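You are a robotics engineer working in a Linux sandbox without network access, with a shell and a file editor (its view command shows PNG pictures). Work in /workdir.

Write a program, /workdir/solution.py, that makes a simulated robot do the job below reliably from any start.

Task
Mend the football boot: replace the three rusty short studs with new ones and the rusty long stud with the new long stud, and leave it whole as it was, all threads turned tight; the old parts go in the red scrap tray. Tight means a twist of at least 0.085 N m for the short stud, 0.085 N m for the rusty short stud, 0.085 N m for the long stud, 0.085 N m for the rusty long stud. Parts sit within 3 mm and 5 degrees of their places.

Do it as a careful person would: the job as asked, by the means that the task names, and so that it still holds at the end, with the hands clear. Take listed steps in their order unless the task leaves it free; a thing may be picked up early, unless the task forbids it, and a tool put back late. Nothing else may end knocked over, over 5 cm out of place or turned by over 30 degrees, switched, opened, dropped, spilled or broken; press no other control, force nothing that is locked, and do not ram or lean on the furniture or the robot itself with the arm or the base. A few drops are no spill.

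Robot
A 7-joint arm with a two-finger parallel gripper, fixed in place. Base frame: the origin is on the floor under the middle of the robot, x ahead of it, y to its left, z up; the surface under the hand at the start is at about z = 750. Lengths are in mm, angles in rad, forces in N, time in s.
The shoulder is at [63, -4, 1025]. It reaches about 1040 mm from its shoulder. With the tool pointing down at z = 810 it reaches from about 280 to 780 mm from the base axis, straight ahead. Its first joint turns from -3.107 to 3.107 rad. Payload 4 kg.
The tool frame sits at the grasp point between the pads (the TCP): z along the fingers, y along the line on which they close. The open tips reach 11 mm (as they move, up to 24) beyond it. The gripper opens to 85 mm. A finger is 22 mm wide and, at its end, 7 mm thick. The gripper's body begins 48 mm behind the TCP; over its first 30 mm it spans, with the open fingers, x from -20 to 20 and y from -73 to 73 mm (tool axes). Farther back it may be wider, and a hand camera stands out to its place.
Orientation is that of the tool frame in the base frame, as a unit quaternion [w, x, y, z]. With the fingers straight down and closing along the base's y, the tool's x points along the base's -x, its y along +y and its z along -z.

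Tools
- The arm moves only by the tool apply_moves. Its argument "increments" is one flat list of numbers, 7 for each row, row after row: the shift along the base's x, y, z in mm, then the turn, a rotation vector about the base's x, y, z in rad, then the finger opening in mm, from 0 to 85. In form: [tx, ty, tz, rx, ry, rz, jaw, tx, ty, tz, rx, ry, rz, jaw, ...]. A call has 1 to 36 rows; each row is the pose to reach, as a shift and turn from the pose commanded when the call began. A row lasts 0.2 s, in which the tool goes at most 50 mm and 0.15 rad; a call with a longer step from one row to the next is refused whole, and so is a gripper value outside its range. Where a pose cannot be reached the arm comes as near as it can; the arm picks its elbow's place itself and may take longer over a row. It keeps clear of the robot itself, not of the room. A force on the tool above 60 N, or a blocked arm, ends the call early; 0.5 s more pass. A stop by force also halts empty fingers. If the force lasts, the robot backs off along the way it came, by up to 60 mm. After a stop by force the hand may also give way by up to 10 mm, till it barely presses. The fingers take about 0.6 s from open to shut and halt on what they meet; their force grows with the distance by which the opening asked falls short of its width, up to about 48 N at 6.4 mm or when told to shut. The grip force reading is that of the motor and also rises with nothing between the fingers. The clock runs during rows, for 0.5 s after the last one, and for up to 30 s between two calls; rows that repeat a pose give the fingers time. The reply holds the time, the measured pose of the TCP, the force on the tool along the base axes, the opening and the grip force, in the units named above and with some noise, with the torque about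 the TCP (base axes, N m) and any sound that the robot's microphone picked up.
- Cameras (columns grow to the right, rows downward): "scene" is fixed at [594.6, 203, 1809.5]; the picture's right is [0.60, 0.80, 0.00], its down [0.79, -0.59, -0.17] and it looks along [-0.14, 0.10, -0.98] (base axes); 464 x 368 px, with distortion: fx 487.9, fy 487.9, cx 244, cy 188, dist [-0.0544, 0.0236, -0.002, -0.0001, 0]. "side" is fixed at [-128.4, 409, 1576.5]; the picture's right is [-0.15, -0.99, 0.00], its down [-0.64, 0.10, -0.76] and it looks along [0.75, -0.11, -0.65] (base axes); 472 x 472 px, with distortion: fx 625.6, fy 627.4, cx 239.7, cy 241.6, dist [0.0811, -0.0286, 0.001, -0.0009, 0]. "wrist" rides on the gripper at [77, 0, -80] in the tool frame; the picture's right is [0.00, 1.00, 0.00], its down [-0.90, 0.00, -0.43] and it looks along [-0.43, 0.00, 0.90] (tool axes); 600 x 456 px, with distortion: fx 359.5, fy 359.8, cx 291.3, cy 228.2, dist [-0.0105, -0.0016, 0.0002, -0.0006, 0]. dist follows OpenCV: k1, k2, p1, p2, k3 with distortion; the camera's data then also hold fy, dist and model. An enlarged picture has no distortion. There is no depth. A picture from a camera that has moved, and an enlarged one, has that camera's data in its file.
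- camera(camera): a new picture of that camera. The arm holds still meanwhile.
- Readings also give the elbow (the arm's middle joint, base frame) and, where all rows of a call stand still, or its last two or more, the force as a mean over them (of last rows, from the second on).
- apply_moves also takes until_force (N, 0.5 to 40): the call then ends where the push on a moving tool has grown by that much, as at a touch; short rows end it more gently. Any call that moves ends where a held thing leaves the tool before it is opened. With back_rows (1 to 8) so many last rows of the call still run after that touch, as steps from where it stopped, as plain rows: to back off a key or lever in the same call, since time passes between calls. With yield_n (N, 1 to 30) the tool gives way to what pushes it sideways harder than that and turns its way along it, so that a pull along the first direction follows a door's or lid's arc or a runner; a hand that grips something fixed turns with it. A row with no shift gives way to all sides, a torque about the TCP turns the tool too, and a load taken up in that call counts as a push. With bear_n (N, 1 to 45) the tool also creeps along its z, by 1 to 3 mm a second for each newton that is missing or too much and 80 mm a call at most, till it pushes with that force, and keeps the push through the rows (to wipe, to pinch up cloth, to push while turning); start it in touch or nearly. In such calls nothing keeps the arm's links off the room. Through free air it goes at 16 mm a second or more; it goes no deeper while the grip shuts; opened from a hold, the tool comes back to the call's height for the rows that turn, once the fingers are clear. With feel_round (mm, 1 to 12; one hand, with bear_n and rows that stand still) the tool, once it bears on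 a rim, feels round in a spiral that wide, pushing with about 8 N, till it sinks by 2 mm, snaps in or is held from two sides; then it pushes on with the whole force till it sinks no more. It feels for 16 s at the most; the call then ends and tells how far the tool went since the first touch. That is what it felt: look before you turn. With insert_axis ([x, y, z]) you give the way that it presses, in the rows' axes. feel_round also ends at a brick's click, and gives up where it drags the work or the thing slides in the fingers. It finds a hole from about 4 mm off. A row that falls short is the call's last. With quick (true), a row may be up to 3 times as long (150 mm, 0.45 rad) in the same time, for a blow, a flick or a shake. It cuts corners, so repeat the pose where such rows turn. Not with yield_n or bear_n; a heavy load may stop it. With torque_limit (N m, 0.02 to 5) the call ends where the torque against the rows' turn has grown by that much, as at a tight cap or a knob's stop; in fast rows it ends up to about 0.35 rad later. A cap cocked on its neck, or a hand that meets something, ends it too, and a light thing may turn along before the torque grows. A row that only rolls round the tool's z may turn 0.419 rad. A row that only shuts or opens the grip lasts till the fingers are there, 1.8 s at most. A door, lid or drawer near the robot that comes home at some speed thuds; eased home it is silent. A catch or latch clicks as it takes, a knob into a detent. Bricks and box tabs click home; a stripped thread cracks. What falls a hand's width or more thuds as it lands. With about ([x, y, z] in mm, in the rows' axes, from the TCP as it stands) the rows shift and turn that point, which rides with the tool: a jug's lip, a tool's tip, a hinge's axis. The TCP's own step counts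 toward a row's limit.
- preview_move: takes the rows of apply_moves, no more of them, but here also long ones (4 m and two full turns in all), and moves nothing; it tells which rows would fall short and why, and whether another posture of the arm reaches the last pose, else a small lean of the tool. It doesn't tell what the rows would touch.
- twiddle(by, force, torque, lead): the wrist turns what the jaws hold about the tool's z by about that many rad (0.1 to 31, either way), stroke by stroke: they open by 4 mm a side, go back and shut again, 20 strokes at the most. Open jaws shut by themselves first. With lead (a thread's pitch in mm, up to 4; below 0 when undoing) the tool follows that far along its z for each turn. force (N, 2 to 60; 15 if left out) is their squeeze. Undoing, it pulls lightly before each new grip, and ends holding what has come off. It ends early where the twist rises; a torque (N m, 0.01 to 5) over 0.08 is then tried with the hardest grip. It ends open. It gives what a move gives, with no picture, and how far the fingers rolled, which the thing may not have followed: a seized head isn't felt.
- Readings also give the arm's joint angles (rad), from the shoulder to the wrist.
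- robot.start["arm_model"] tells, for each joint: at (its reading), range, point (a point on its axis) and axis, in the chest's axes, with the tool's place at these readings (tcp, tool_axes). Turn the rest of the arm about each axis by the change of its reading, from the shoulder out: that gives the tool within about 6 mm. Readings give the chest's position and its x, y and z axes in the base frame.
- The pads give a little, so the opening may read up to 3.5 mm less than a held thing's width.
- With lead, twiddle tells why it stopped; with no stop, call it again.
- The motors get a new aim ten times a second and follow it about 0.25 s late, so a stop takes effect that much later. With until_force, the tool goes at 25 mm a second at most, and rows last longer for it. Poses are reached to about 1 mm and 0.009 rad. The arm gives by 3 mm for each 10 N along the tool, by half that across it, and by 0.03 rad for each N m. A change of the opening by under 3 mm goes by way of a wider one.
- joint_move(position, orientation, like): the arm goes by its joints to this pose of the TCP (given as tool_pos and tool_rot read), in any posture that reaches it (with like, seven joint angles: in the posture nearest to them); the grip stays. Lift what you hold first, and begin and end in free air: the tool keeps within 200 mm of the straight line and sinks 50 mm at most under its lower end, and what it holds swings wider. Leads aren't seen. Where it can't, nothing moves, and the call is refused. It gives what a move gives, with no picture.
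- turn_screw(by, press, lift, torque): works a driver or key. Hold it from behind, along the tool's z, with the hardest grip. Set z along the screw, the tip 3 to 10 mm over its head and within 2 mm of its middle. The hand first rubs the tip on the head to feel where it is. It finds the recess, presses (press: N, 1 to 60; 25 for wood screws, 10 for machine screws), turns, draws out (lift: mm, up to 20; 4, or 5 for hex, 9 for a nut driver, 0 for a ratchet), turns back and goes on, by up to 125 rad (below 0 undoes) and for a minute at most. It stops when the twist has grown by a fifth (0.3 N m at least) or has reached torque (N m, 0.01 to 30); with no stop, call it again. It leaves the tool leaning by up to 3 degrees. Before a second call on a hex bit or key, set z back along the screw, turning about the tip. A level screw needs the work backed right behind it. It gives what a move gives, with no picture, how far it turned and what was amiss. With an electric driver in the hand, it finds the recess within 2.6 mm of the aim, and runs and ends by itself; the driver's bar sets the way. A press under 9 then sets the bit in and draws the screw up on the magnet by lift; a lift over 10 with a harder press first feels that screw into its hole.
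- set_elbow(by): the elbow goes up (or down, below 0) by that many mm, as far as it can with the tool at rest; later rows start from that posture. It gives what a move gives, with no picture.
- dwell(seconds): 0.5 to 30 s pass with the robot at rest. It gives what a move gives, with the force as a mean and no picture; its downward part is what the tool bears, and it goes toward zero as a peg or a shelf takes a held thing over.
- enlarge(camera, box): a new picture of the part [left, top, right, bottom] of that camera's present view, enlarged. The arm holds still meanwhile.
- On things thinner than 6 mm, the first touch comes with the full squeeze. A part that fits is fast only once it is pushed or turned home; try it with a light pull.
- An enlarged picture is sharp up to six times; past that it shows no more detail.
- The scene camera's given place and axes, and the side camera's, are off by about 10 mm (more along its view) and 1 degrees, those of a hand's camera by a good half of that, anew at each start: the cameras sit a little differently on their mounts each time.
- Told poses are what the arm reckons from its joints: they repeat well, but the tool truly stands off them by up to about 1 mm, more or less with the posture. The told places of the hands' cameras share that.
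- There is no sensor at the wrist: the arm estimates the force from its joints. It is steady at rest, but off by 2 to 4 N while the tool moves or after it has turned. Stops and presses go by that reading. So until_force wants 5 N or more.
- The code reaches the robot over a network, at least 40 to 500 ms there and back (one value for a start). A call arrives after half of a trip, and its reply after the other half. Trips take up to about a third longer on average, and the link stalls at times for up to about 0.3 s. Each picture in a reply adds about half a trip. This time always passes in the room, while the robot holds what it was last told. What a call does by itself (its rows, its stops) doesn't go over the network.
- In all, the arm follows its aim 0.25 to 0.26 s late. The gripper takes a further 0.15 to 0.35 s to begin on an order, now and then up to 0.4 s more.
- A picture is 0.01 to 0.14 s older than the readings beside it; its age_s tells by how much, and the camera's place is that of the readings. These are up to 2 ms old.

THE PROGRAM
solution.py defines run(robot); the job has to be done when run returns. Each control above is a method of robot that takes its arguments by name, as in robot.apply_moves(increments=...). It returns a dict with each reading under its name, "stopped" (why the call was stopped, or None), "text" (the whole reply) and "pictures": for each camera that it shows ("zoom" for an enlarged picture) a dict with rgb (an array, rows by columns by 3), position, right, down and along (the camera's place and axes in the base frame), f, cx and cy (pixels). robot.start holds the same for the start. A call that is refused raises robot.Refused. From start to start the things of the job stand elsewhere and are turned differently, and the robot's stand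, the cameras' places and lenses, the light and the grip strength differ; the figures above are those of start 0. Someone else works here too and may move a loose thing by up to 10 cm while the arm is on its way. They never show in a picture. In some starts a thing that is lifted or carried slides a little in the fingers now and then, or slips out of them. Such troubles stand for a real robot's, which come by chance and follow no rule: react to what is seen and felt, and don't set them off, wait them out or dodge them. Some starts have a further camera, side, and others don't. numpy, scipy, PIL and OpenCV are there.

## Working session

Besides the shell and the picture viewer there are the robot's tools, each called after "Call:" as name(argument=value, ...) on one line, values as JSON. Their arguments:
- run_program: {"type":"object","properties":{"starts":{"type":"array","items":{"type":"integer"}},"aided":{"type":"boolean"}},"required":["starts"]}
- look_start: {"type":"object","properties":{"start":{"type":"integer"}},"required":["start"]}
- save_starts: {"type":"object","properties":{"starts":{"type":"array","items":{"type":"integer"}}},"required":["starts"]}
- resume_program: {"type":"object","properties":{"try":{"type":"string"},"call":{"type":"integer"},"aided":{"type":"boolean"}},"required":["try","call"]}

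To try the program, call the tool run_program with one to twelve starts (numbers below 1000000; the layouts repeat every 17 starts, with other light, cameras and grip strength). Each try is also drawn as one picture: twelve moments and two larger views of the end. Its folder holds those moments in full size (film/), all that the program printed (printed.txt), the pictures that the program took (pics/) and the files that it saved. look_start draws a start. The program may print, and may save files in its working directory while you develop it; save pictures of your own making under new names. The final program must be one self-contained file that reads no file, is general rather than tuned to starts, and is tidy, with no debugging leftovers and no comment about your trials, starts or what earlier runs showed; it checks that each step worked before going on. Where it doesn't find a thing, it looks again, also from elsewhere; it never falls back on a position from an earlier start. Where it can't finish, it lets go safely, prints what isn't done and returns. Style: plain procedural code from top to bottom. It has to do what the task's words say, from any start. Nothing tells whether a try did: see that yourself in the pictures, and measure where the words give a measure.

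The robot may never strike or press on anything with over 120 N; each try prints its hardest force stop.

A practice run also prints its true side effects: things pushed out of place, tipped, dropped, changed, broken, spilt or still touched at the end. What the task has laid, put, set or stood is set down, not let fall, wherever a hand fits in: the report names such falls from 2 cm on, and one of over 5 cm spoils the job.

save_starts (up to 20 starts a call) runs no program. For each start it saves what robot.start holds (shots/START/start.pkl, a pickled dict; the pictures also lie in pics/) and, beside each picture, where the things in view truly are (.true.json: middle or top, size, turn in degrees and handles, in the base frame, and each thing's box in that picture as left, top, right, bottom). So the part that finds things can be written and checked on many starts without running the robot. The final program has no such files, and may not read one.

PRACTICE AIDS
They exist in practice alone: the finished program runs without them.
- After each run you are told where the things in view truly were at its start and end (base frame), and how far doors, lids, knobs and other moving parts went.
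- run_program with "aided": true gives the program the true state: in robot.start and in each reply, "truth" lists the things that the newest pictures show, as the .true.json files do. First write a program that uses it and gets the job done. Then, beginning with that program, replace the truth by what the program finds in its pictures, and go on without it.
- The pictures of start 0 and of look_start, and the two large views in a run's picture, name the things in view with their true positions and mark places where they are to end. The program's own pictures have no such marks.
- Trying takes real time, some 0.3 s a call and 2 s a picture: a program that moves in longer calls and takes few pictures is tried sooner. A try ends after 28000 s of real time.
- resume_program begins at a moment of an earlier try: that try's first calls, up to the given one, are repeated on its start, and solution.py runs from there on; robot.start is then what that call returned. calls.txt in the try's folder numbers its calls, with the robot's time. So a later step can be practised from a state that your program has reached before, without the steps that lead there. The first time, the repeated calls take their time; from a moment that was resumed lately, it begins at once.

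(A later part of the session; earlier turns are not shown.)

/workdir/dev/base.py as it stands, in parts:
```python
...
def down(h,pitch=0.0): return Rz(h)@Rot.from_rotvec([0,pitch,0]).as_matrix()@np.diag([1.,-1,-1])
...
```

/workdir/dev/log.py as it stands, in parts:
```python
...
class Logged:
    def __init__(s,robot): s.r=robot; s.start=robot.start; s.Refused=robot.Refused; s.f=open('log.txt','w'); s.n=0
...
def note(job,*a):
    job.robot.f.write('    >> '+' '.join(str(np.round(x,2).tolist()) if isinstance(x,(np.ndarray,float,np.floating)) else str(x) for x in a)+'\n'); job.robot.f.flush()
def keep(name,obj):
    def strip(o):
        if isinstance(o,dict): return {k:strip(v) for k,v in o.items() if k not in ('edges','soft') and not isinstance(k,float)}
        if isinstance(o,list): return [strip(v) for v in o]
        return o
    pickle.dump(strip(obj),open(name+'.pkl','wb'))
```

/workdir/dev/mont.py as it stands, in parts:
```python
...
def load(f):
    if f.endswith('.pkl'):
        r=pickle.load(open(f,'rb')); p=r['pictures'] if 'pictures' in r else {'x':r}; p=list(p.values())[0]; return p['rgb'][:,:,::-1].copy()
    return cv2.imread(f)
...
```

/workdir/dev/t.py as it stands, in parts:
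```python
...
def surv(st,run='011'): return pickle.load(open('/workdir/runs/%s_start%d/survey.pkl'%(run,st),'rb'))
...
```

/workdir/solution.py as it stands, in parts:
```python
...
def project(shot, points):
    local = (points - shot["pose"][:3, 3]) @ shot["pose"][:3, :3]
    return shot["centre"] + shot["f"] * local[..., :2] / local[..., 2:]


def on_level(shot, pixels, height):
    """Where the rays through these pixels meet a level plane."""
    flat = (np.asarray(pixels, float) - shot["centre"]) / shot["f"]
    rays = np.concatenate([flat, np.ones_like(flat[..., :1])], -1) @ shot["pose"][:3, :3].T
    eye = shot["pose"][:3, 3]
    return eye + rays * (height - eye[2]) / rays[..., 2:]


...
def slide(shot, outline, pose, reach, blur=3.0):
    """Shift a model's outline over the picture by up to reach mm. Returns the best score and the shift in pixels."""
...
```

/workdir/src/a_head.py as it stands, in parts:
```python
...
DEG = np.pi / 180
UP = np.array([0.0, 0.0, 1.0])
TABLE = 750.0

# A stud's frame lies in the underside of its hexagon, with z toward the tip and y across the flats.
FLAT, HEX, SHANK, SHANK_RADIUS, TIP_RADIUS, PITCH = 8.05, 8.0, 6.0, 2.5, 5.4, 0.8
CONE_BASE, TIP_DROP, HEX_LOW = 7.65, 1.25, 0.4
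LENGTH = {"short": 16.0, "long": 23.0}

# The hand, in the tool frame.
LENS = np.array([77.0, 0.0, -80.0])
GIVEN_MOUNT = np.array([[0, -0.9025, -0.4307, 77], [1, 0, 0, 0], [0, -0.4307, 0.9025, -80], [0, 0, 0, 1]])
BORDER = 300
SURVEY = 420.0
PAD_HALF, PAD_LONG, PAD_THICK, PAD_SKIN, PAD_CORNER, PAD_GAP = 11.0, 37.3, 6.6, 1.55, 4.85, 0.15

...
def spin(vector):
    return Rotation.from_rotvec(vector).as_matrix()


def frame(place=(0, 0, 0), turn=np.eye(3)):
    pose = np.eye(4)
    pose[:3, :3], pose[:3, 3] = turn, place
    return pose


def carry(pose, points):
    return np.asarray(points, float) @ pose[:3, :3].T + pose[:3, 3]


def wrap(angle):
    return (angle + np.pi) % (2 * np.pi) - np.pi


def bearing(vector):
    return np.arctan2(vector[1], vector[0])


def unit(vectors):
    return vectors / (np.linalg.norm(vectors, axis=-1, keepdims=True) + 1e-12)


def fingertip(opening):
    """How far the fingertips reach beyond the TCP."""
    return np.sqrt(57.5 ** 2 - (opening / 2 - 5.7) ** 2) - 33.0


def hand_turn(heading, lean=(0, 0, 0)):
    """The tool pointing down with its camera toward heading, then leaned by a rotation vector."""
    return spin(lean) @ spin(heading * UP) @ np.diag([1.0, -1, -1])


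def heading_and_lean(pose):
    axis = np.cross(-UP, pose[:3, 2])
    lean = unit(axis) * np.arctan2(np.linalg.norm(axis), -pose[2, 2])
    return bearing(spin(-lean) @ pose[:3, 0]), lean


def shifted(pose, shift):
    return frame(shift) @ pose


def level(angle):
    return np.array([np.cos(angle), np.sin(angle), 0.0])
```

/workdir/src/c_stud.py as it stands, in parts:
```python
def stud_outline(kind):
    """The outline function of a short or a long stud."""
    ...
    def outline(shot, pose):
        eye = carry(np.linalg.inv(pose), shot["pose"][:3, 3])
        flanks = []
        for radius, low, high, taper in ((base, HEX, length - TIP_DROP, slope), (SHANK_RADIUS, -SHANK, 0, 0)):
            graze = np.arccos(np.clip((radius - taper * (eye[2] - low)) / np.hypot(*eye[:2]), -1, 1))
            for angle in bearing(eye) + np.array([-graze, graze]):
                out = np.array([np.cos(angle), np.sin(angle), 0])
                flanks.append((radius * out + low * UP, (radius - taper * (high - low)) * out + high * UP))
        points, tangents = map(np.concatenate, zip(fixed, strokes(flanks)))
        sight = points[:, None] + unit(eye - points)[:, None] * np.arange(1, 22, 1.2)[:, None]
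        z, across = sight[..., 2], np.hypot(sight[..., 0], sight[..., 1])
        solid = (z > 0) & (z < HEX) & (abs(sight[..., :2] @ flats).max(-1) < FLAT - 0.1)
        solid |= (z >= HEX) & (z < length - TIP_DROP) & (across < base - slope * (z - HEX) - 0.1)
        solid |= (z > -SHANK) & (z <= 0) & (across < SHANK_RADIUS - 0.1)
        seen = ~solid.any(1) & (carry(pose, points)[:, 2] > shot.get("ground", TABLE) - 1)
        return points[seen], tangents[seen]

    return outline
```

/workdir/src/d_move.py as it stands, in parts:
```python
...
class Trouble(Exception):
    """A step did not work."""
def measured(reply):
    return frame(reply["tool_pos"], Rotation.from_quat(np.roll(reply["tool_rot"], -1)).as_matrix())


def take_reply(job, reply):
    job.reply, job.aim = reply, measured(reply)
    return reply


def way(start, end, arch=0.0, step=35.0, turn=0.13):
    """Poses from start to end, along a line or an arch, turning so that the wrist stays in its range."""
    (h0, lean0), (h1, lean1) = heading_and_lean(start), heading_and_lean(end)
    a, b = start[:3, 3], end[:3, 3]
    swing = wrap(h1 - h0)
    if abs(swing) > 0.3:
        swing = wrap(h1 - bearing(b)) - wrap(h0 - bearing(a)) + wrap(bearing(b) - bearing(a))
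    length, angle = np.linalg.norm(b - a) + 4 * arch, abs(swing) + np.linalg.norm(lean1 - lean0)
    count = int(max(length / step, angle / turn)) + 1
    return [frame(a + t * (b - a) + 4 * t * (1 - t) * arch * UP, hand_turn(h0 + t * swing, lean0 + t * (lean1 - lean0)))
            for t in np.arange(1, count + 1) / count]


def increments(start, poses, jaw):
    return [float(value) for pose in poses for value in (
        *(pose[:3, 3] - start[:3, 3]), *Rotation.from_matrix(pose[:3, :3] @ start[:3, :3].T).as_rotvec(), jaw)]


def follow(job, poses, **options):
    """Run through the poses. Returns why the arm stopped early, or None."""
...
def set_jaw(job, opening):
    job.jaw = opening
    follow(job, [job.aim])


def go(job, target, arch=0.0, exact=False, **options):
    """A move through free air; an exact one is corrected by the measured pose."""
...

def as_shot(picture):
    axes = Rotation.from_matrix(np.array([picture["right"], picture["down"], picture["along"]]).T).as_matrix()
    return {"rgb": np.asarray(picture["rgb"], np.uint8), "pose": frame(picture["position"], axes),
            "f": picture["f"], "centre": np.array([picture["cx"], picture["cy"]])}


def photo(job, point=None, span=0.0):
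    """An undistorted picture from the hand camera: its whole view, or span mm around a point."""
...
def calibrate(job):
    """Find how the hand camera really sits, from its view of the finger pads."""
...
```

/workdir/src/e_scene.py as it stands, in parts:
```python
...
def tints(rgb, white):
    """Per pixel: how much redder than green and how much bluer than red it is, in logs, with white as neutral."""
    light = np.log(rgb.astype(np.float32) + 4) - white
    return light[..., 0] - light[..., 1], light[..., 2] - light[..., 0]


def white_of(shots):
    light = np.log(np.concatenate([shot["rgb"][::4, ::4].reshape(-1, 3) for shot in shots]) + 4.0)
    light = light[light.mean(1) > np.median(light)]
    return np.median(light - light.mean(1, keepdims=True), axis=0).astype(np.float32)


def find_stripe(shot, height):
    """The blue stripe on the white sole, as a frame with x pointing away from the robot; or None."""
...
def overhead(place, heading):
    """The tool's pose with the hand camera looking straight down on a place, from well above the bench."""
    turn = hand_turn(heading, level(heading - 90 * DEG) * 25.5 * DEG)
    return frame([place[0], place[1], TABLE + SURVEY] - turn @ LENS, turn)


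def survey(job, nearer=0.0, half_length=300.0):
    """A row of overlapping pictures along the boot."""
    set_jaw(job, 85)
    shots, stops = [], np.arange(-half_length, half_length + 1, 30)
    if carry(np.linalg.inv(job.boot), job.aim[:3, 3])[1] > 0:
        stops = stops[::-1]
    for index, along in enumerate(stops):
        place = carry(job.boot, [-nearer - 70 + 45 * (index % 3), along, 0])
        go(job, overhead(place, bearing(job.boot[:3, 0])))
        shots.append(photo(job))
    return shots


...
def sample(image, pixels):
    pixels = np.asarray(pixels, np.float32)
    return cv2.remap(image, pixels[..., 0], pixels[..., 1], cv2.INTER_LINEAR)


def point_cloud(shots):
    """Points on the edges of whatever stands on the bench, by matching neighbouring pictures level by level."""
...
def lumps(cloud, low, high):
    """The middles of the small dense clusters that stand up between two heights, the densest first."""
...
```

```bash
cd /workdir; python3 - <<'E'
import re
p='src/a_head.py'; s=open(p).read()
s=s.replace('''TABLE = 750.0
''','''TABLE, TRAY_FLOOR, TRAY_RIM = 750.0, 754.0, 778.0
SHOULDER = np.array([60.0, 0.0, 1025.0])
''')
s=s.replace('''LENGTH = {"short": 16.0, "long": 23.0}
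''','''LENGTH = {"short": 16.0, "long": 23.0}
RESTING_TILTS = {"short": (0, 49, 90, 112, 180), "long": (0, 101, 180)}
THREAD = 4.8
TWIST = 0.2
''')
s=s.replace('''PAD_HALF, PAD_LONG''','''OPEN, ROOM = 28, 12.0
# The opened hand as rounded prisms: middle x, half x, half y, rounding, middle z, half z, margin.
HAND = np.array([(0, 11, 21.5, 0, 6, 18.5, 1), (0, 11, 28, 0, 0, 12, 2), (0, 14, 38, 0, -18.5, 6.5, 4),
                 (0, 20, 58, 0, -36.5, 11.5, 4), (0, 20, 68, 0, -66.5, 18.5, 4), (0, 20, 43, 0, -94, 9, 4),
                 (0, 0, 0, 38, -122, 19, 4), (0, 0, 0, 46, -250, 110, 4), (83, 18, 13, 0, -104.5, 17.5, 4),
                 (54, 16, 6, 0, -120, 12, 4), (57, 22, 47, 0, -158, 17, 4), (-42.5, 11.5, 18, 0, -103.5, 20.5, 4)])
PAD_HALF, PAD_LONG''')
s=s.replace('''def unit(''','''def azimuth(point):
    return bearing(point - SHOULDER)


def apart(a, b):
    return np.linalg.norm(a - b, axis=-1)


def unit(''')
s=s.replace('''def hand_turn(heading''','''def swing_between(a, b):
    """The least rotation, as a vector, that takes one unit vector to another."""
    axis = np.cross(a, b)
    return unit(axis) * np.arctan2(np.linalg.norm(axis), a @ b)


def tilt_of(pose):
    return np.arccos(np.clip(pose[2, 2], -1, 1))


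def hand_turn(heading''')
s=s.replace('''    axis = np.cross(-UP, pose[:3, 2])
    lean = unit(axis) * np.arctan2(np.linalg.norm(axis), -pose[2, 2])
''','''    lean = swing_between(-UP, pose[:3, 2])
''')
s=s.replace('''def level(angle)''','''def turned(pose, pivot, angle):
    """The pose turned about the upright through a pivot."""
    return frame(pivot, spin(angle * UP)) @ shifted(pose, -pivot)


def level(angle)''')
s=s.replace('''def heading_and_lean''','''def pitched(heading, pitch):
    """The same, leaned in the plane of its camera; a pitch above zero raises the camera."""
    return hand_turn(heading, level(heading - 90 * DEG) * pitch)


def heading_and_lean''')
s=s.replace('''def pitched(heading, pitch):
    """The same, leaned in the plane of its camera; a pitch above zero raises the camera."""
    return hand_turn(heading, level(heading - 90 * DEG) * pitch)
''','''def pitched(heading, pitch):
    """The tool leaned in the plane of its camera; a pitch above zero raises the camera."""
    return hand_turn(heading, level(heading - 90 * DEG) * pitch)
''')
s+='''

def level(angle):
    return np.array([np.cos(angle), np.sin(angle), 0.0])
''' if 'def level(' not in s else ''
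open(p,'w').write(s)

p='src/c_stud.py'; s=open(p).read()
s=s.replace('''        seen = ~solid.any(1) & (carry(pose, points)[:, 2] > shot.get("ground", TABLE) - 1)
        return points[seen], tangents[seen]
''','''        return points[~solid.any(1)], tangents[~solid.any(1)]
''')
open(p,'w').write(s)

p='src/d_move.py'; s=open(p).read()
a=s.index('def way('); b=s.index('def increments')
s=s[:a]+'''def way(start, end, bulge=np.zeros(3)):
    """Poses from start to end, along a line or a bow, turning so that the wrist stays in its range."""
    (h0, lean0), (h1, lean1) = heading_and_lean(start), heading_and_lean(end)
    a, b = start[:3, 3], end[:3, 3]
    swing = wrap(h1 - h0)
    if abs(swing) > 0.3:
        swing = wrap(h1 - azimuth(b)) - wrap(h0 - azimuth(a)) + wrap(azimuth(b) - azimuth(a))
    length, angle = apart(a, b) + 4 * np.linalg.norm(bulge), abs(swing) + apart(lean0, lean1)
    count = int(max(length / 30, angle / 0.13)) + 1
    return [frame(a + t * (b - a) + 4 * t * (1 - t) * bulge, hand_turn(h0 + t * swing, lean0 + t * (lean1 - lean0)))
            for t in np.arange(1, count + 1) / count]


'''+s[b:]
a=s.index('def go('); b=s.index('def as_shot')
s=s[:a]+'''def go(job, target, bulge=np.zeros(3), exact=False, **options):
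    """A move through free air; an exact one is corrected by the measured pose."""
    for _ in range(3 if exact else 1):
        stopped = follow(job, way(job.aim, target, bulge) + [target], **options)
        job.aim = measured(job.reply)
        miss = apart(job.aim[:3, 3], target[:3, 3])
        if stopped or miss > 10:
            raise Trouble("the arm stopped on its way: %s" % stopped)
        if miss < 0.4:
            return


def straighten(job, pose):
    """Go to a pose in free air by the joints, with the elbow straight up."""
    toward = azimuth(pose[:3, 3])
    like = [toward, 0.4, 0, 1.4, 0, 1.3, wrap(heading_and_lean(pose)[0] - toward)]
    turn = np.roll(Rotation.from_matrix(pose[:3, :3]).as_quat(), 1)
    take_reply(job, job.robot.joint_move(position=pose[:3, 3].tolist(), orientation=turn.tolist(),
                                         like=[float(angle) for angle in like]))


'''+s[b:]
open(p,'w').write(s)

p='src/e_scene.py'; s=open(p).read()
s=s.replace("turn = hand_turn(heading, level(heading - 90 * DEG) * 25.5 * DEG)","turn = pitched(heading, 25.5 * DEG)")
s=s.replace("def survey(job, nearer=0.0, half_length=300.0):","def sweep(job, nearer, half_length):")
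s=s.replace("        shots.append(photo(job))\n    return shots","        shots.append(photo(job))\n    set_jaw(job, OPEN)\n    return shots")
open(p,'w').write(s)
E
cat > src/f_clear.py <<'E'


# ---------------------------------------------------------------- keeping clear

def thinned(points):
    """One point for each 6 mm cube that holds any."""
    cells = (points // 6).astype(np.int64) @ [2 ** 40, 2 ** 20, 1]
    _, group, counts = np.unique(cells, return_inverse=True, return_counts=True)
    return np.stack([np.bincount(group, column) / counts for column in points.T], 1)


def obstacles(cloud, floor=TABLE + 8):
    """The points seen and the hidden space just under them."""
    solid = np.concatenate([cloud - depth * UP for depth in range(0, 81, 8)])
    return thinned(solid[solid[:, 2] > floor])


def without(cloud, place):
    return cloud[apart(cloud, place) > 20]


def clearance(points, poses):
    """The least gap, up to ROOM, that the hand keeps from the points and the table at these poses."""
    middle_x, half_x, half_y, rounding, middle_z, half_z, margin = HAND.T
    least = ROOM
    for pose in poses:
        local = carry(np.linalg.inv(pose), points)
        x, y, z = local[(abs(local[:, 0] - 25) < 100) & (abs(local[:, 1]) < 90) & (local[:, 2] < 45)].T[..., None]
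        beside = np.hypot(np.maximum(abs(x - middle_x) - half_x, 0), np.maximum(abs(y) - half_y, 0)) - rounding
        gaps = np.hypot(np.maximum(beside, 0), np.maximum(abs(z - middle_z) - half_z, 0)) - margin
        rise = pose[2]
        lowest = (rise[3] + rise[0] * middle_x + rise[2] * middle_z - abs(rise[:3]) @ [half_x, half_y, half_z]
                  - rounding * np.hypot(*rise[:2]))
        least = min(least, gaps.min(initial=ROOM), (lowest - margin - TABLE)[2:].min())
    return least


def roll_of(pose):
    """About how far the last joint is from the middle of its range."""
    return wrap(heading_and_lean(pose)[0] - azimuth(pose[:3, 3]))


def in_reach(pose):
    return 260 < apart(carry(pose, [0, 0, -309.5]), SHOULDER) < 728 and abs(roll_of(pose)) < 168 * DEG


def travel(job, target):
    """Go to a pose over the things on the bench, on the flattest bow that is clear."""
    points = obstacles(job.cloud)
    inward = UP - level(azimuth((job.aim[:3, 3] + target[:3, 3]) / 2))
    bows = []
    for bulge in (0 * UP, 30 * UP, 35 * inward, 70 * UP, 80 * inward, 130 * UP):
        poses = way(job.aim, target, bulge)[:-1]
        gap = clearance(points, [shifted(pose, drop * UP) for pose in poses for drop in (0, -8)])
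        bows.append((gap > 0, all(map(in_reach, poses)), gap, bulge))
        if bows[-1][:3] == (True, True, ROOM):
            break
    clear, _, _, bulge = max(bows, key=lambda bow: bow[:3])
    if not clear:
        raise Trouble("there is no clear way")
    go(job, target, bulge)


def route(job, pose, back):
    """The poses on the way down to a pose: at travelling height, near it, just over it and there."""
    over = shifted(pose, 10 * UP)
    climb = max(25, (job.sole + 75 - over[2, 3]) / back[2])
    return [shifted(over, climb * back), shifted(over, 25 * back), over, pose]


def plan(job, points, options):
    """Choose among options, each a cost and the poses of some work, by the room that they leave.
    Returns the routes to the first and to the last pose of the best one."""
    found = []
    for cost, poses in sorted(options, key=lambda option: option[0]):
        if sum(worth >= ROOM - cost for worth, _ in found) >= 4:
            break
        if not all(map(in_reach, poses)) or clearance(points, poses) <= 0:
            continue
        for slant in (1, 0.5, 0):
            routes = [route(job, pose, unit(UP - slant * (pose[:3, 2] + UP))) for pose in (poses[0], poses[-1])]
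            passed = poses + [pose for far, _, over, _ in routes[:len(poses)] for pose in [over] + way(over, far)]
            gap = clearance(points, passed)
            if gap > 0 and all(map(in_reach, passed)):
                found.append((gap - cost, routes))
    for _, routes in sorted(found, key=lambda choice: -choice[0])[:12]:
        poses = way(job.aim, routes[0][0])[::-4][::-1] + routes[0][1:] + routes[1][::-1]
        if "fall short" not in job.robot.preview_move(increments=increments(job.aim, poses, job.jaw))["text"]:
            return routes
    raise Trouble("the hand finds no room")


def leave(job):
    """Go back up the route that the hand came down."""
    poses, job.route = [job.aim], job.route or []
    for pose in job.route[::-1]:
        if pose[2, 3] > job.aim[2, 3] + 3:
            poses += way(poses[-1], frame(pose[:3, 3], job.aim[:3, :3]))
    job.route = None
    follow(job, poses + poses[-1:])
    job.aim = measured(job.reply)
E
cat > src/g_look.py <<'E'


# ---------------------------------------------------------------- looking at studs and the tray

def redness(job, shot):
    return cv2.GaussianBlur(tints(shot["rgb"], job.white)[0], (0, 0), 1)


def red_map(job, shots, middle, half):
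    """A 2 mm grid on the level of the tray's rim, and how many of the pictures show red at each point."""
    x, y = np.mgrid[-half:half:2, -half:half:2]
    grid = np.dstack([middle[0] + x, middle[1] + y, np.full(x.shape, TRAY_RIM)])
    return grid, np.sum([sample(redness(job, shot), project(shot, grid)) > 0.6 for shot in shots], axis=0)


def survey(job, nearer=0.0, half_length=300.0):
    """Map the bench: its obstacles, the sole's height, the tray and the places where loose studs may be."""
    shots = sweep(job, nearer, half_length)
    cloud, job.white = point_cloud(shots), white_of(shots)
    x, y, _ = carry(np.linalg.inv(job.boot), cloud).T
    stripe = cloud[(abs(x) < 12) & (abs(y) < 40), 2]
    if len(stripe) < 20:
        raise Trouble("the boot is not where it seemed to be")
    job.sole = np.median(stripe)
    job.on_sole = lumps(cloud[(abs(x) < 75) & (abs(y) < 170)], job.sole + 8, job.sole + 35)
    places = lumps(cloud[x < 80], TABLE + 6, TABLE + 45)
    if job.cloud is not None:
        fresh = cloud[cKDTree(job.cloud).query(cloud)[0] > 6]
        places = lumps(fresh, TABLE + 4, job.sole + 35)[:5] + places
    job.spots = []
    for place in places:
        if all(apart(place, other.place) > 22 for other in job.spots + job.sockets):
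            job.spots.append(SimpleNamespace(place=place, stud=None))
    job.cloud = thinned(cloud)
    grid, votes = red_map(job, shots, job.boot[:3, 3], 500)
    votes = cv2.GaussianBlur(votes.astype(np.float32), (0, 0), 12)
    job.tray = grid.reshape(-1, 3)[votes.argmax()]


def viewpoints(job, place):
    """Poses from which the hand camera has a clear sight of a place, each with its line of sight."""
    points, heading, views = obstacles(without(job.cloud, place), place[2] + 10), azimuth(place), []
    ahead = hand_turn(heading) @ [-np.sin(13 * DEG), 0, np.cos(13 * DEG)]
    for lean, side in [(0, 0)] + [(lean, side) for lean in (15, 30) for side in (90, -90, 45, 135, -45, -135, 0, 180)]:
        sight = spin(level(heading + side * DEG) * lean * DEG) @ -UP
        turn = spin(swing_between(ahead, sight)) @ hand_turn(heading)
        pose = frame(place + sight * (job.sole + 200 - place[2]) / sight[2] - turn @ LENS, turn)
        if in_reach(pose) and clearance(points, [pose]) == ROOM:
            hiding = np.count_nonzero(np.linalg.norm(np.cross(points - place, sight), axis=1) < 13)
            views.append((min(hiding, 20) * 3 + lean / 4, pose, sight))
    if len(views) < 2:
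        raise Trouble("the camera cannot get a view")
    return sorted(views, key=lambda view: view[0])


def crossing(shots, pixels):
    """The point nearest to the rays through one pixel of each picture."""
    eyes = [shot["pose"][:3, 3] for shot in shots]
    rays = [unit(on_level(shot, pixel, 0) - eye) for shot, pixel, eye in zip(shots, pixels, eyes)]
    across = [np.eye(3) - np.outer(ray, ray) for ray in rays]
    return np.linalg.solve(sum(across), sum(matrix @ eye for matrix, eye in zip(across, eyes)))


def identify(job, shots, place):
    """The stud that the pictures show near a place, standing or lying; or None."""
    best = SimpleNamespace(score=0.0)
    for tilt, kind in sorted((tilt, kind) for kind in LENGTH for tilt in RESTING_TILTS[kind]):
        if tilt > 0 and best.score > 0.6:
            break
        outline, guesses = stud_outline(kind), []
        for yaw in range(0, 360, 10) if tilt % 180 else range(0, 60, 6):
            turn = Rotation.from_euler("ZYZ", [yaw, tilt, 30], degrees=True).as_matrix()
            pose = frame(place - 7 * turn[:, 2], turn)
            scores, shifts = zip(*(slide(shot, outline, pose, 18) for shot in shots))
            origin = crossing(shots, [project(shot, pose[:3, 3]) + shift for shot, shift in zip(shots, shifts)])
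            if apart(origin, pose[:3, 3]) < 30:
                guesses.append((sum(scores), frame(origin, turn)))
        for _, guess in sorted(guesses, key=lambda guess: -guess[0])[:2]:
            pose, score = snap(shots, outline, guess, np.diag([3, 3, 3, 0, 0, 0.15])[[0, 1, 2, 5]])
            if score > best.score:
                best = SimpleNamespace(score=score, pose=pose, kind=kind)
    if best.score < 0.45:
        return None
    body = carry(best.pose, np.mgrid[-3:4, -3:4, 4:13].reshape(1, 3, -1).transpose(0, 2, 1))
    best.redness = np.mean([np.median(sample(redness(job, shot), project(shot, body))) for shot in shots])
    best.rusty = best.redness > 0.16
    best.place = carry(best.pose, 7 * UP)
    return best


def look(job, place):
    """Look at a place from two sides. Returns the stud that is there, or None."""
    views = viewpoints(job, place)
    pairs = [(a[0] + b[0] + abs(np.arccos(a[2] @ b[2]) / DEG - 30), a[1], b[1])
             for index, a in enumerate(views) for b in views[:index]]
    _, *poses = min(pairs, key=lambda pair: pair[0])
    shots = []
    for pose in sorted(poses, key=lambda pose: apart(pose[:3, 3], job.aim[:3, 3])):
        travel(job, pose)
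        shots.append(photo(job, place, 85))
    return identify(job, shots, place)


def find_loose(job, kind, rusty):
    """A loose stud of a kind, at the places already seen or after mapping the bench anew."""
    for count, area in ((6, None), (10, (0, 300)), (20, (110, 420))):
        if area:
            survey(job, *area)
        for spot in job.spots[:count]:
            if spot.stud and (spot.stud.kind, spot.stud.rusty) != (kind, rusty):
                continue
            known, spot.stud = spot.stud, look(job, spot.place)
            if spot.stud is None:
                job.spots.remove(spot)
            elif (spot.stud.kind, spot.stud.rusty) == (kind, rusty):
                return spot
    raise Trouble("no loose %s%s stud is in sight" % ("rusty " * rusty, kind))
E
cat > src/h_hand.py <<'E'


# ---------------------------------------------------------------- holding studs

def grip(stud, heading, pitch, gap):
    """The tool's pose with the ends of the pads on a stud's hexagon, gap mm over what the stud rests on."""
    tilt, turn = tilt_of(stud.pose), pitched(heading, pitch)
    high = FLAT * np.sin(tilt) + HEX / 2 * abs(np.cos(tilt)) - gap
    sin, cos = abs(np.sin(pitch)) + 1e-6, np.cos(pitch)
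    aside = np.clip(PAD_HALF - (high - 1.9 * cos) / sin, 0, 6)
    depth = (high - (PAD_HALF - aside) * sin) / cos
    return frame(carry(stud.pose, HEX / 2 * UP) - turn @ [-np.sign(pitch) * aside, 0, fingertip(16) - depth], turn)


def flat_headings(stud):
    return bearing(stud.pose[:3, 0]) + np.arange(6) * 60 * DEG


def take_hold(job, stud, options):
    """Come down on a stud by the best of the grips, aim anew from close by, and shut the fingers."""
    points = obstacles(without(job.cloud, stud.place), carry(stud.pose, HEX / 2 * UP)[2])
    (far, near, over, there), _ = plan(job, points, options)
    travel(job, far)
    job.route = [far, near, over]
    go(job, near, until_force=15)
    shot, outline, origin = photo(job, stud.place, 60), stud_outline(stud.kind), stud.pose[:3, 3]
    shift = on_level(shot, project(shot, origin) + slide(shot, outline, stud.pose, 9)[1], origin[2]) - origin
    pose, score = snap([shot], outline, shifted(stud.pose, shift), np.diag([3, 3, 0, 0, 0, 0.1])[[0, 1, 5]])
    if score < 0.4:
        raise Trouble("the stud is no longer there")
    fix = pose @ np.linalg.inv(stud.pose)
    job.route[2] = fix @ over
    go(job, fix @ over, exact=True, until_force=15)
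    go(job, fix @ there, exact=True, until_force=15)
    hold = np.linalg.inv(job.aim) @ pose
    hold[1, 3] = 0
    stud.pose, stud.hold, job.held = pose, hold, stud
    set_jaw(job, 0)
    feel_hold(job)


def feel_hold(job):
    if not 13 < job.reply["width"] < 20.5:
        job.held = None
        raise Trouble("the fingers do not hold the stud")


def let_go(job):
    job.held = None
    set_jaw(job, OPEN)
    leave(job)


def see_hold(job):
    """Look how the stud sits between the fingers."""
    feel_hold(job)
    stud = job.held
    shot = photo(job, carry(job.aim @ stud.hold, 7 * UP), 50)
    shot["pose"], outline, fits = job.mount, stud_outline(stud.kind), []
    for pitch in np.arange(-30, 31, 10) * DEG:
        guess = frame(carry(stud.hold, HEX / 2 * UP), spin([0, pitch, 0]) @ stud.hold[:3, :3]) @ frame(-HEX / 2 * UP)
        pose, score = snap([shot], outline, guess, np.diag([2, 0, 2, 0, 0.15, 0])[[0, 2, 4]], (24, 16, 8, 5, 3, 2))
        fits.append((score - 0.1 * abs(pitch), pose))
    score, pose = max(fits, key=lambda fit: fit[0])
    if score > 0.35:
        stud.hold = pose


def bring(job, points, options):
    """Carry the held stud to where the best of the options takes it, and lower it till it touches.
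    Returns how far short of that place it touched, and the option's way out."""
    (far, near, over, there), out = plan(job, points, options)
    target = there @ job.held.hold
    travel(job, far)
    feel_hold(job)
    job.route = [far, near, over]
    go(job, near, until_force=15)
    see_hold(job)
    pose = target @ np.linalg.inv(job.held.hold)
    if apart(pose[:3, :3], there[:3, :3]).max() > 12 * DEG:
        raise Trouble("the stud has turned in the fingers")
    go(job, shifted(pose, 9 * UP), exact=True, until_force=15)
    if not follow(job, [shifted(job.aim, -0.8 * step * UP) for step in range(1, 21)], until_force=9):
        raise Trouble("the stud touches nothing")
    feel_hold(job)
    return job.aim[2, 3] - pose[2, 3], out


def pick_up(job, kind, rusty):
    """Find a loose stud and lift it, held so that it can be stood upright."""
    spot = find_loose(job, kind, rusty)
    stud, options = spot.stud, []
    tilt, toward_shank = tilt_of(stud.pose), bearing(-stud.pose[:3, 2])
    if tilt < 10 * DEG:
        ways = [(heading, pitch * DEG, abs(pitch) / 4)
                for heading in flat_headings(stud) for pitch in (0, 12, -12, 21, -21, 30, -30)]
    else:
        ways = [(toward_shank, pitch * DEG, abs(tilt / DEG - pitch) / 4)
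                for pitch in range(63, 0, -6) if abs(tilt / DEG - pitch) < 52]
    for heading, pitch, cost in ways:
        pose = grip(stud, heading, pitch, 0.8)
        options.append((cost + abs(roll_of(pose)), [pose]))
    take_hold(job, stud, options)
    job.spots.remove(spot)
    job.cloud = without(job.cloud, stud.place)
    leave(job)
    see_hold(job)
E
cat > src/i_job.py <<'E'


# ---------------------------------------------------------------- the steps of the job

def in_socket(job, socket):
    """The stud that stands in a socket, or None."""
    stud = look(job, socket.place)
    if stud and tilt_of(stud.pose) < 10 * DEG and apart(stud.place[:2], socket.place[:2]) < 4:
        return stud


def turn_stud(job, stud, way_round, stop, **options):
    """Grip a stud on the boot and turn it in (way_round 1) or out (-1) till the wrist reports that stop."""
    poses = [grip(stud, heading, 0, 2.0) for heading in flat_headings(stud)]
    take_hold(job, stud, [(5 * abs(roll_of(pose) - way_round * 70 * DEG), [pose]) for pose in poses])
    job.held = None
    for _ in range(6):
        reply = take_reply(job, job.robot.twiddle(by=way_round * 4 * np.pi, force=30, lead=way_round * PITCH, **options))
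        if stop in reply["text"]:
            return
    raise Trouble("the stud turns without end")


def unscrew(job, stud):
    turn_stud(job, stud, -1, "has come off")
    job.held = stud
    leave(job)
    see_hold(job)


def scrap(job):
    """Set the held stud down on a bare part of the tray's floor."""
    travel(job, viewpoints(job, job.tray)[0][1])
    feel_hold(job)
    grid, red = red_map(job, [photo(job)], job.tray, 170)
    room = 2 * cv2.distanceTransform(red.astype(np.uint8), cv2.DIST_L2, 5)
    if room.max() < 15:
        survey(job)
        raise Trouble("the tray is not in sight")
    labels = cv2.connectedComponents(red.astype(np.uint8))[1]
    floor = (labels == labels.flat[room.argmax()]).astype(np.uint8)
    job.tray = grid[floor > 0].mean(0)
    costs = np.where((floor > 0) & (room >= 15), np.maximum(24 - room, 0) / 2 - apart(grid, job.tray) / 50, np.inf)
    options, centre = [], carry(job.held.hold, HEX / 2 * UP)
    while costs.min() < np.inf and len(options) < 800:
        cost, spot = costs.min(), grid.reshape(-1, 3)[costs.argmin()]
        costs[apart(grid, spot) < 12] = np.inf
        for roll in range(-150, 151, 30):
            for pitch in (0, 15, -15):
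                turn = pitched(azimuth(spot) + roll * DEG, pitch * DEG)
                options.append((cost + abs(pitch) / 4 + abs(roll) / 100,
                                [frame([*spot[:2], TRAY_FLOOR + 10] - turn @ centre, turn)]))
    walls = grid[cv2.dilate(floor, np.ones((3, 3))) > floor]
    bring(job, obstacles(np.concatenate([job.cloud[job.cloud[:, 2] > TRAY_RIM + 10], walls])), options)
    let_go(job)


def start_thread(job, socket):
    """Put the held stud's shank into a socket and turn it till its thread takes."""
    stroke, options = np.linspace(0, -60 * DEG, 4), []
    for yaw in np.arange(0, 360, 10) * DEG:
        poses = [frame(socket.seat + THREAD * UP, spin((yaw + angle) * UP)) @ np.linalg.inv(job.held.hold)
                 for angle in stroke]
        if abs(roll_of(poses[-1]) - roll_of(poses[0])) < np.pi:
            options.append((abs(roll_of(poses[0])) + abs(roll_of(poses[-1])), poses))
    short, out = bring(job, obstacles(without(job.cloud, socket.place), socket.seat[2] + 4), options)
    if abs(short) > 3:
        raise Trouble("the stud does not find the socket")
    touching = job.aim
    pressed = [turned(shifted(touching, -1.5 * UP), socket.seat, angle) for angle in np.linspace(0, stroke[-1], 10)]
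    job.route = out[:3]
    follow(job, pressed + [shifted(pressed[-1], 1.5 * UP)] * 3)
    resting = job.reply["wrist_force"][2]
    follow(job, [shifted(job.aim, 2.5 * UP)] * 3)
    if resting - job.reply["wrist_force"][2] < 4:
        raise Trouble("the thread has not taken")
    follow(job, [shifted(job.aim, -2.5 * UP)] * 2)
    let_go(job)


def take_out(job, socket):
    if not job.held:
        stud = in_socket(job, socket)
        if stud:
            unscrew(job, stud)
        else:
            pick_up(job, socket.kind, True)
    scrap(job)


def put_in(job, socket):
    stud = None if job.held else in_socket(job, socket)
    if not stud:
        if not job.held:
            pick_up(job, socket.kind, False)
        start_thread(job, socket)
        stud = in_socket(job, socket)
        if not stud:
            raise Trouble("the new stud is not in its socket")
    turn_stud(job, stud, 1, "rose to the torque", torque=TWIST)
    let_go(job)
    stud = in_socket(job, socket)
    if not stud or abs(stud.pose[2, 3] - socket.seat[2]) > 2:
        raise Trouble("the new stud is not seated")


def persist(job, step, *arguments):
    """Do a step; where it goes wrong, back off and try again. Returns whether it worked."""
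    for _ in range(5):
        try:
            step(job, *arguments)
            return True
        except (Trouble, job.robot.Refused) as trouble:
            print("%s: %s" % (step.__name__.replace("_", " "), trouble))
            if not job.held:
                set_jaw(job, OPEN)
            leave(job)
    return False


def get_ready(job):
    """Find the boot, check the hand camera, map the bench and find the rusty studs."""
    job.boot = find_stripe(as_shot(job.robot.camera(camera="scene")["pictures"]["scene"]), TABLE + 155)
    straighten(job, overhead(carry(job.boot, [-75, 0, 0]), bearing(job.boot[:3, 0])))
    if not calibrate(job):
        raise Trouble("the fingers are not seen well")
    survey(job)
    studs = [stud for stud in (look(job, place) for place in job.on_sole) if stud]
    job.sockets = [SimpleNamespace(place=stud.place, seat=stud.pose[:3, 3], kind=stud.kind, rusty=stud.rusty)
                   for stud in studs]
    if sorted(stud.kind for stud in studs if stud.rusty) != ["long", "short", "short", "short"]:
        raise Trouble("the four rusty studs are not all in sight")


def new_job(robot):
    job = SimpleNamespace(robot=robot, jaw=85, mount=GIVEN_MOUNT, lens=as_shot(robot.start["pictures"]["wrist"]),
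                          cloud=None, sockets=[], held=None, route=None)
    take_reply(job, robot.start)
    return job
E
cat > src/z_run.py <<'E'


def run(robot):
    job = new_job(robot)
    if not persist(job, get_ready):
        print("Not done: no stud is replaced.")
        return
    for socket in sorted((socket for socket in job.sockets if socket.rusty), key=lambda socket: LENGTH[socket.kind]):
        if not (persist(job, take_out, socket) and persist(job, put_in, socket)):
            print("Not done")
            break
    travel(job, overhead(carry(job.boot, [-150, 0, 0]), bearing(job.boot[:3, 0])))
E
cat > dev/trace.py <<'E'


# DEV tracing
_n=[0]
def _truths(job,place,rad=14):
    return [t for t in getattr(job.robot,'truth',[]) if 'stud' in t['name'] and 'rack' not in t['name'] and 'centre' in t and np.linalg.norm(np.array(t['centre'])-place)<rad]
def _cmp(job,stud,pose):
    c=carry(pose,[0,0,(LENGTH[stud.kind]-SHANK)/2])
    ts=_truths(job,c)
    return ' '.join('TRUTH %s err %s yaw %s(%.0f) tilt %s(%.0f)'%(t['name'],np.round(c-t['centre'],1).tolist(),t['yaw'],bearing(pose[:3,0])/DEG,t['tilt'],tilt_of(pose)/DEG) for t in ts)
_identify=identify
def identify(job,shots,place):
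    t0=time.process_time(); s=_identify(job,shots,place); _n[0]+=1
    keep('id%03d'%_n[0],dict(shots=shots,place=place,white=job.white,truth=_truths(job,place,25)))
    if s: note(job,'identify id%03d'%_n[0],place,s.kind,s.rusty,s.score,float(s.redness),s.pose[:3,3],'tilt',tilt_of(s.pose)/DEG,_cmp(job,s,s.pose),'cpu',time.process_time()-t0)
    else: note(job,'identify id%03d'%_n[0],place,None,[t['name'] for t in _truths(job,place,25)],'cpu',time.process_time()-t0)
    return s
_snap=snap; _last={}
def snap(shots,outline,pose,*a):
    r=_snap(shots,outline,pose,*a); _last.setdefault('all',[]).append((shots,pose,r)); _last['all']=_last['all'][-30:]; return r
_see_hold=see_hold
def see_hold(job):
    before=job.held.hold.copy(); _last['all']=[]; _see_hold(job); _n[0]+=1; h=job.held.hold
    keep('hold%03d'%_n[0],dict(shots=_last['all'][-1][0],before=before,after=h,kind=job.held.kind,tool=job.aim))
    note(job,'hold%03d'%_n[0],before[:3,3],'->',h[:3,3],'pitch',np.arctan2(before[0,2],-before[2,2])/DEG,'->',np.arctan2(h[0,2],-h[2,2])/DEG,'best',max(r[2][1] for r in _last['all']),_cmp(job,job.held,job.aim@h))
_take_hold=take_hold
def take_hold(job,stud,options):
    before=stud.pose.copy(); _last['all']=[]
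    try: _take_hold(job,stud,options)
    finally:
        if _last['all']:
            _n[0]+=1; shots,guess,(pose,score)=_last['all'][-1]
            keep('close%03d'%_n[0],dict(shots=shots,before=before,after=pose,kind=stud.kind))
            note(job,'close%03d'%_n[0],'moved',pose[:3,3]-before[:3,3],'score',score,'width',job.reply['width'],_cmp(job,stud,pose))
_plan=plan
def plan(job,points,options):
    t0=time.process_time(); r=_plan(job,points,options); p=r[0][-1]; h,l=heading_and_lean(p)
    note(job,'plan',p[:3,3],'roll',roll_of(p)/DEG,'pitch',l@level(h-90*DEG)/DEG,'far',r[0][0][:3,3],'gap',float(clearance(points,r[0])),'cpu',time.process_time()-t0)
    return r
_survey=survey
def survey(job,*a):
    _survey(job,*a); _n[0]+=1
    keep('map%03d'%_n[0],dict(cloud=job.cloud,boot=job.boot,sole=job.sole,tray=job.tray,mount=job.mount,white=job.white,spots=[s.place for s in job.spots]))
    note(job,'survey sole',job.sole,'tray',job.tray,'on sole',len(job.on_sole),'spots',np.array([s.place for s in job.spots[:8]]).round())
_bring=bring
def bring(job,*a):
    r=_bring(job,*a); note(job,'bring short',r[0]); return r
_init=Trouble.__init__
def _tinit(s,*a):
    Exception.__init__(s,*a); f=_last.get('f')
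    if f: f.write('    >> TROUBLE %s\n'%(a,)); f.flush()
Trouble.__init__=_tinit
_new_job=new_job
def new_job(robot):
    robot=Logged(robot); _last['f']=robot.f
    return _new_job(robot)
E
cat > dev/build.sh <<'E'
#!/bin/bash
cd /workdir; cat src/[a-z]_*.py dev/log.py dev/trace.py "$@" > solution.py; python3 -m pyflakes solution.py 2>/dev/null | grep -v "redefinition\|imported but"; python3 -c "import ast;ast.parse(open('/workdir/solution.py').read())"
E
chmod +x dev/build.sh; dev/build.sh; wc -l src/*
cat > dev/t11.py <<'E'
exec(open('/workdir/dev/t.py').read())
import time
class R:
    Refused=Exception
    def preview_move(s,increments): return dict(text='ok')
for st in (3,5,8,11):
    d=surv(st); cloud=np.load('/workdir/my/cloud%d.npy'%st)
    job=SimpleNamespace(robot=R(),boot=d['boot'],cloud=thinned(cloud),sole=905.,jaw=28,white=white_of(d['shots']),aim=overhead(d['boot'][:3,3],bearing(d['boot'][:3,0])))
    t=time.time(); grid,votes=red_map(job,d['shots'],job.boot[:3,3],500); votes=cv2.GaussianBlur(votes.astype(np.float32),(0,0),12)
    print(st,len(job.cloud),len(obstacles(job.cloud)),grid.reshape(-1,3)[votes.argmax()].round(),votes.max(),[x['top'] for x in d['truth'] if 'tray' in x['name'] and 'top' in x],time.time()-t)
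    for x in d['truth']:
        if 'stud' in x['name'] and 'rack' not in x['name'] and x['centre'][2]<800:
            kind='long' if 'long' in x['name'] else 'short'
            turn=spin((x['yaw']+30)*DEG*UP) if x['tilt']<10 else Rotation.from_euler('ZYZ',[0,112,30],degrees=True).as_matrix()
            pose=frame(np.array(x['centre'])-turn[:,2]*(LENGTH[kind]-6)/2,turn)
            stud=SimpleNamespace(pose=pose,kind=kind,place=carry(pose,7*UP))
            t=time.time(); views=viewpoints(job,stud.place); t1=time.time()-t
            options=[]
            for heading in flat_headings(stud):
                for pitch in (0,12,-12,21,-21,30,-30):
                    p=grip(stud,heading,pitch*DEG,.8); options.append((abs(pitch)/4+abs(roll_of(p)),[p]))
            pts=obstacles(without(job.cloud,stud.place),carry(pose,4*UP)[2])
            t=time.time()
            try:
                r,_=plan(job,pts,options); p=r[-1]; h,l=heading_and_lean(p)
                print('  ',x['name'],x['centre'],len(views),np.round([v[0] for v in views[:4]]),'%.1f'%t1,'roll %.0f pitch %.0f gap %.1f'%(roll_of(p)/DEG,l@level(h-90*DEG)/DEG,clearance(pts,r)),r[0][:3,3].round(),'%.1f s'%(time.time()-t))
            except Trouble as e: print('  ',x['name'],x['centre'],e)
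E
python3 dev/t11.py
```

```text
  113 src/a_head.py
  134 src/b_edges.py
   28 src/c_stud.py
  109 src/d_move.py
  114 src/e_scene.py
  101 src/f_clear.py
  117 src/g_look.py
  107 src/h_hand.py
  139 src/i_job.py
   12 src/z_run.py
  974 total
3 5481 17084 [736. 152. 778.] 9.8115835 [[733.0, 161.0, 754.0]] 0.17082858085632324
   short stud [582.0, 216.0, 761.0] 13 [0. 4. 4. 4.] 0.0 roll -141 pitch -30 gap 11.3 [527. 116. 980.] 0.1 s
   short stud [424.0, 444.0, 775.0] 14 [0. 4. 4. 4.] 0.0 roll -11 pitch 30 gap 7.4 [343. 376. 980.] 0.1 s
   short stud [471.0, 434.0, 775.0] the hand finds no room
   long stud [470.0, 482.0, 778.0] the hand finds no room
5 4589 14370 [ 625. -313.  778.] 10.2509985 [[632.0, -305.0, 754.0]] 0.16171813011169434
   short stud [560.0, -185.0, 761.0] 13 [0. 4. 4. 4.] 0.0 roll -130 pitch -30 gap 12.0 [ 460. -240.  980.] 0.0 s
   short stud [609.0, 119.0, 775.0] 13 [0. 4. 4. 4.] 0.0 roll -6 pitch 30 gap 9.7 [503. 108. 980.] 0.0 s
   short stud [642.0, 84.0, 775.0] 14 [0. 4. 4. 4.] 0.0 roll -62 pitch 12 gap 5.8 [620. 114. 980.] 0.0 s
   long stud [668.0, 125.0, 778.0] the hand finds no room
8 5534 16787 [ 588. -340.  778.] 8.028915 [[589.0, -323.0, 754.0]] 0.14827442169189453
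   short stud [480.0, -210.0, 761.0] 15 [0. 4. 4. 4.] 0.0 roll -128 pitch -12 gap 11.1 [ 444. -227.  980.] 0.0 s
   short stud [561.0, 60.0, 775.0] 15 [0. 4. 4. 4.] 0.0 roll -10 pitch 21 gap 6.4 [492.  64. 980.] 0.1 s
   short stud [589.0, 21.0, 775.0] the hand finds no room
   long stud [621.0, 57.0, 778.0] 13 [0. 4. 4. 4.] 0.0 roll 51 pitch 0 gap 3.8 [621.  57. 980.] 0.0 s
11 5510 16512 [ 674. -211.  778.] 10.414879 [[682.0, -205.0, 754.0]] 0.14964771270751953
   short stud [596.0, 134.0, 759.0] 13 [0. 4. 4. 4.] 0.0 roll -11 pitch 30 gap 12.0 [474. 128. 980.] 0.1 s
   short stud [658.0, 221.0, 775.0] 14 [0. 4. 4. 4.] 0.0 roll -20 pitch 30 gap 7.8 [552. 221. 980.] 0.1 s
   short stud [688.0, 183.0, 775.0] the hand finds no room
   long stud [718.0, 221.0, 778.0] the hand finds no room
```

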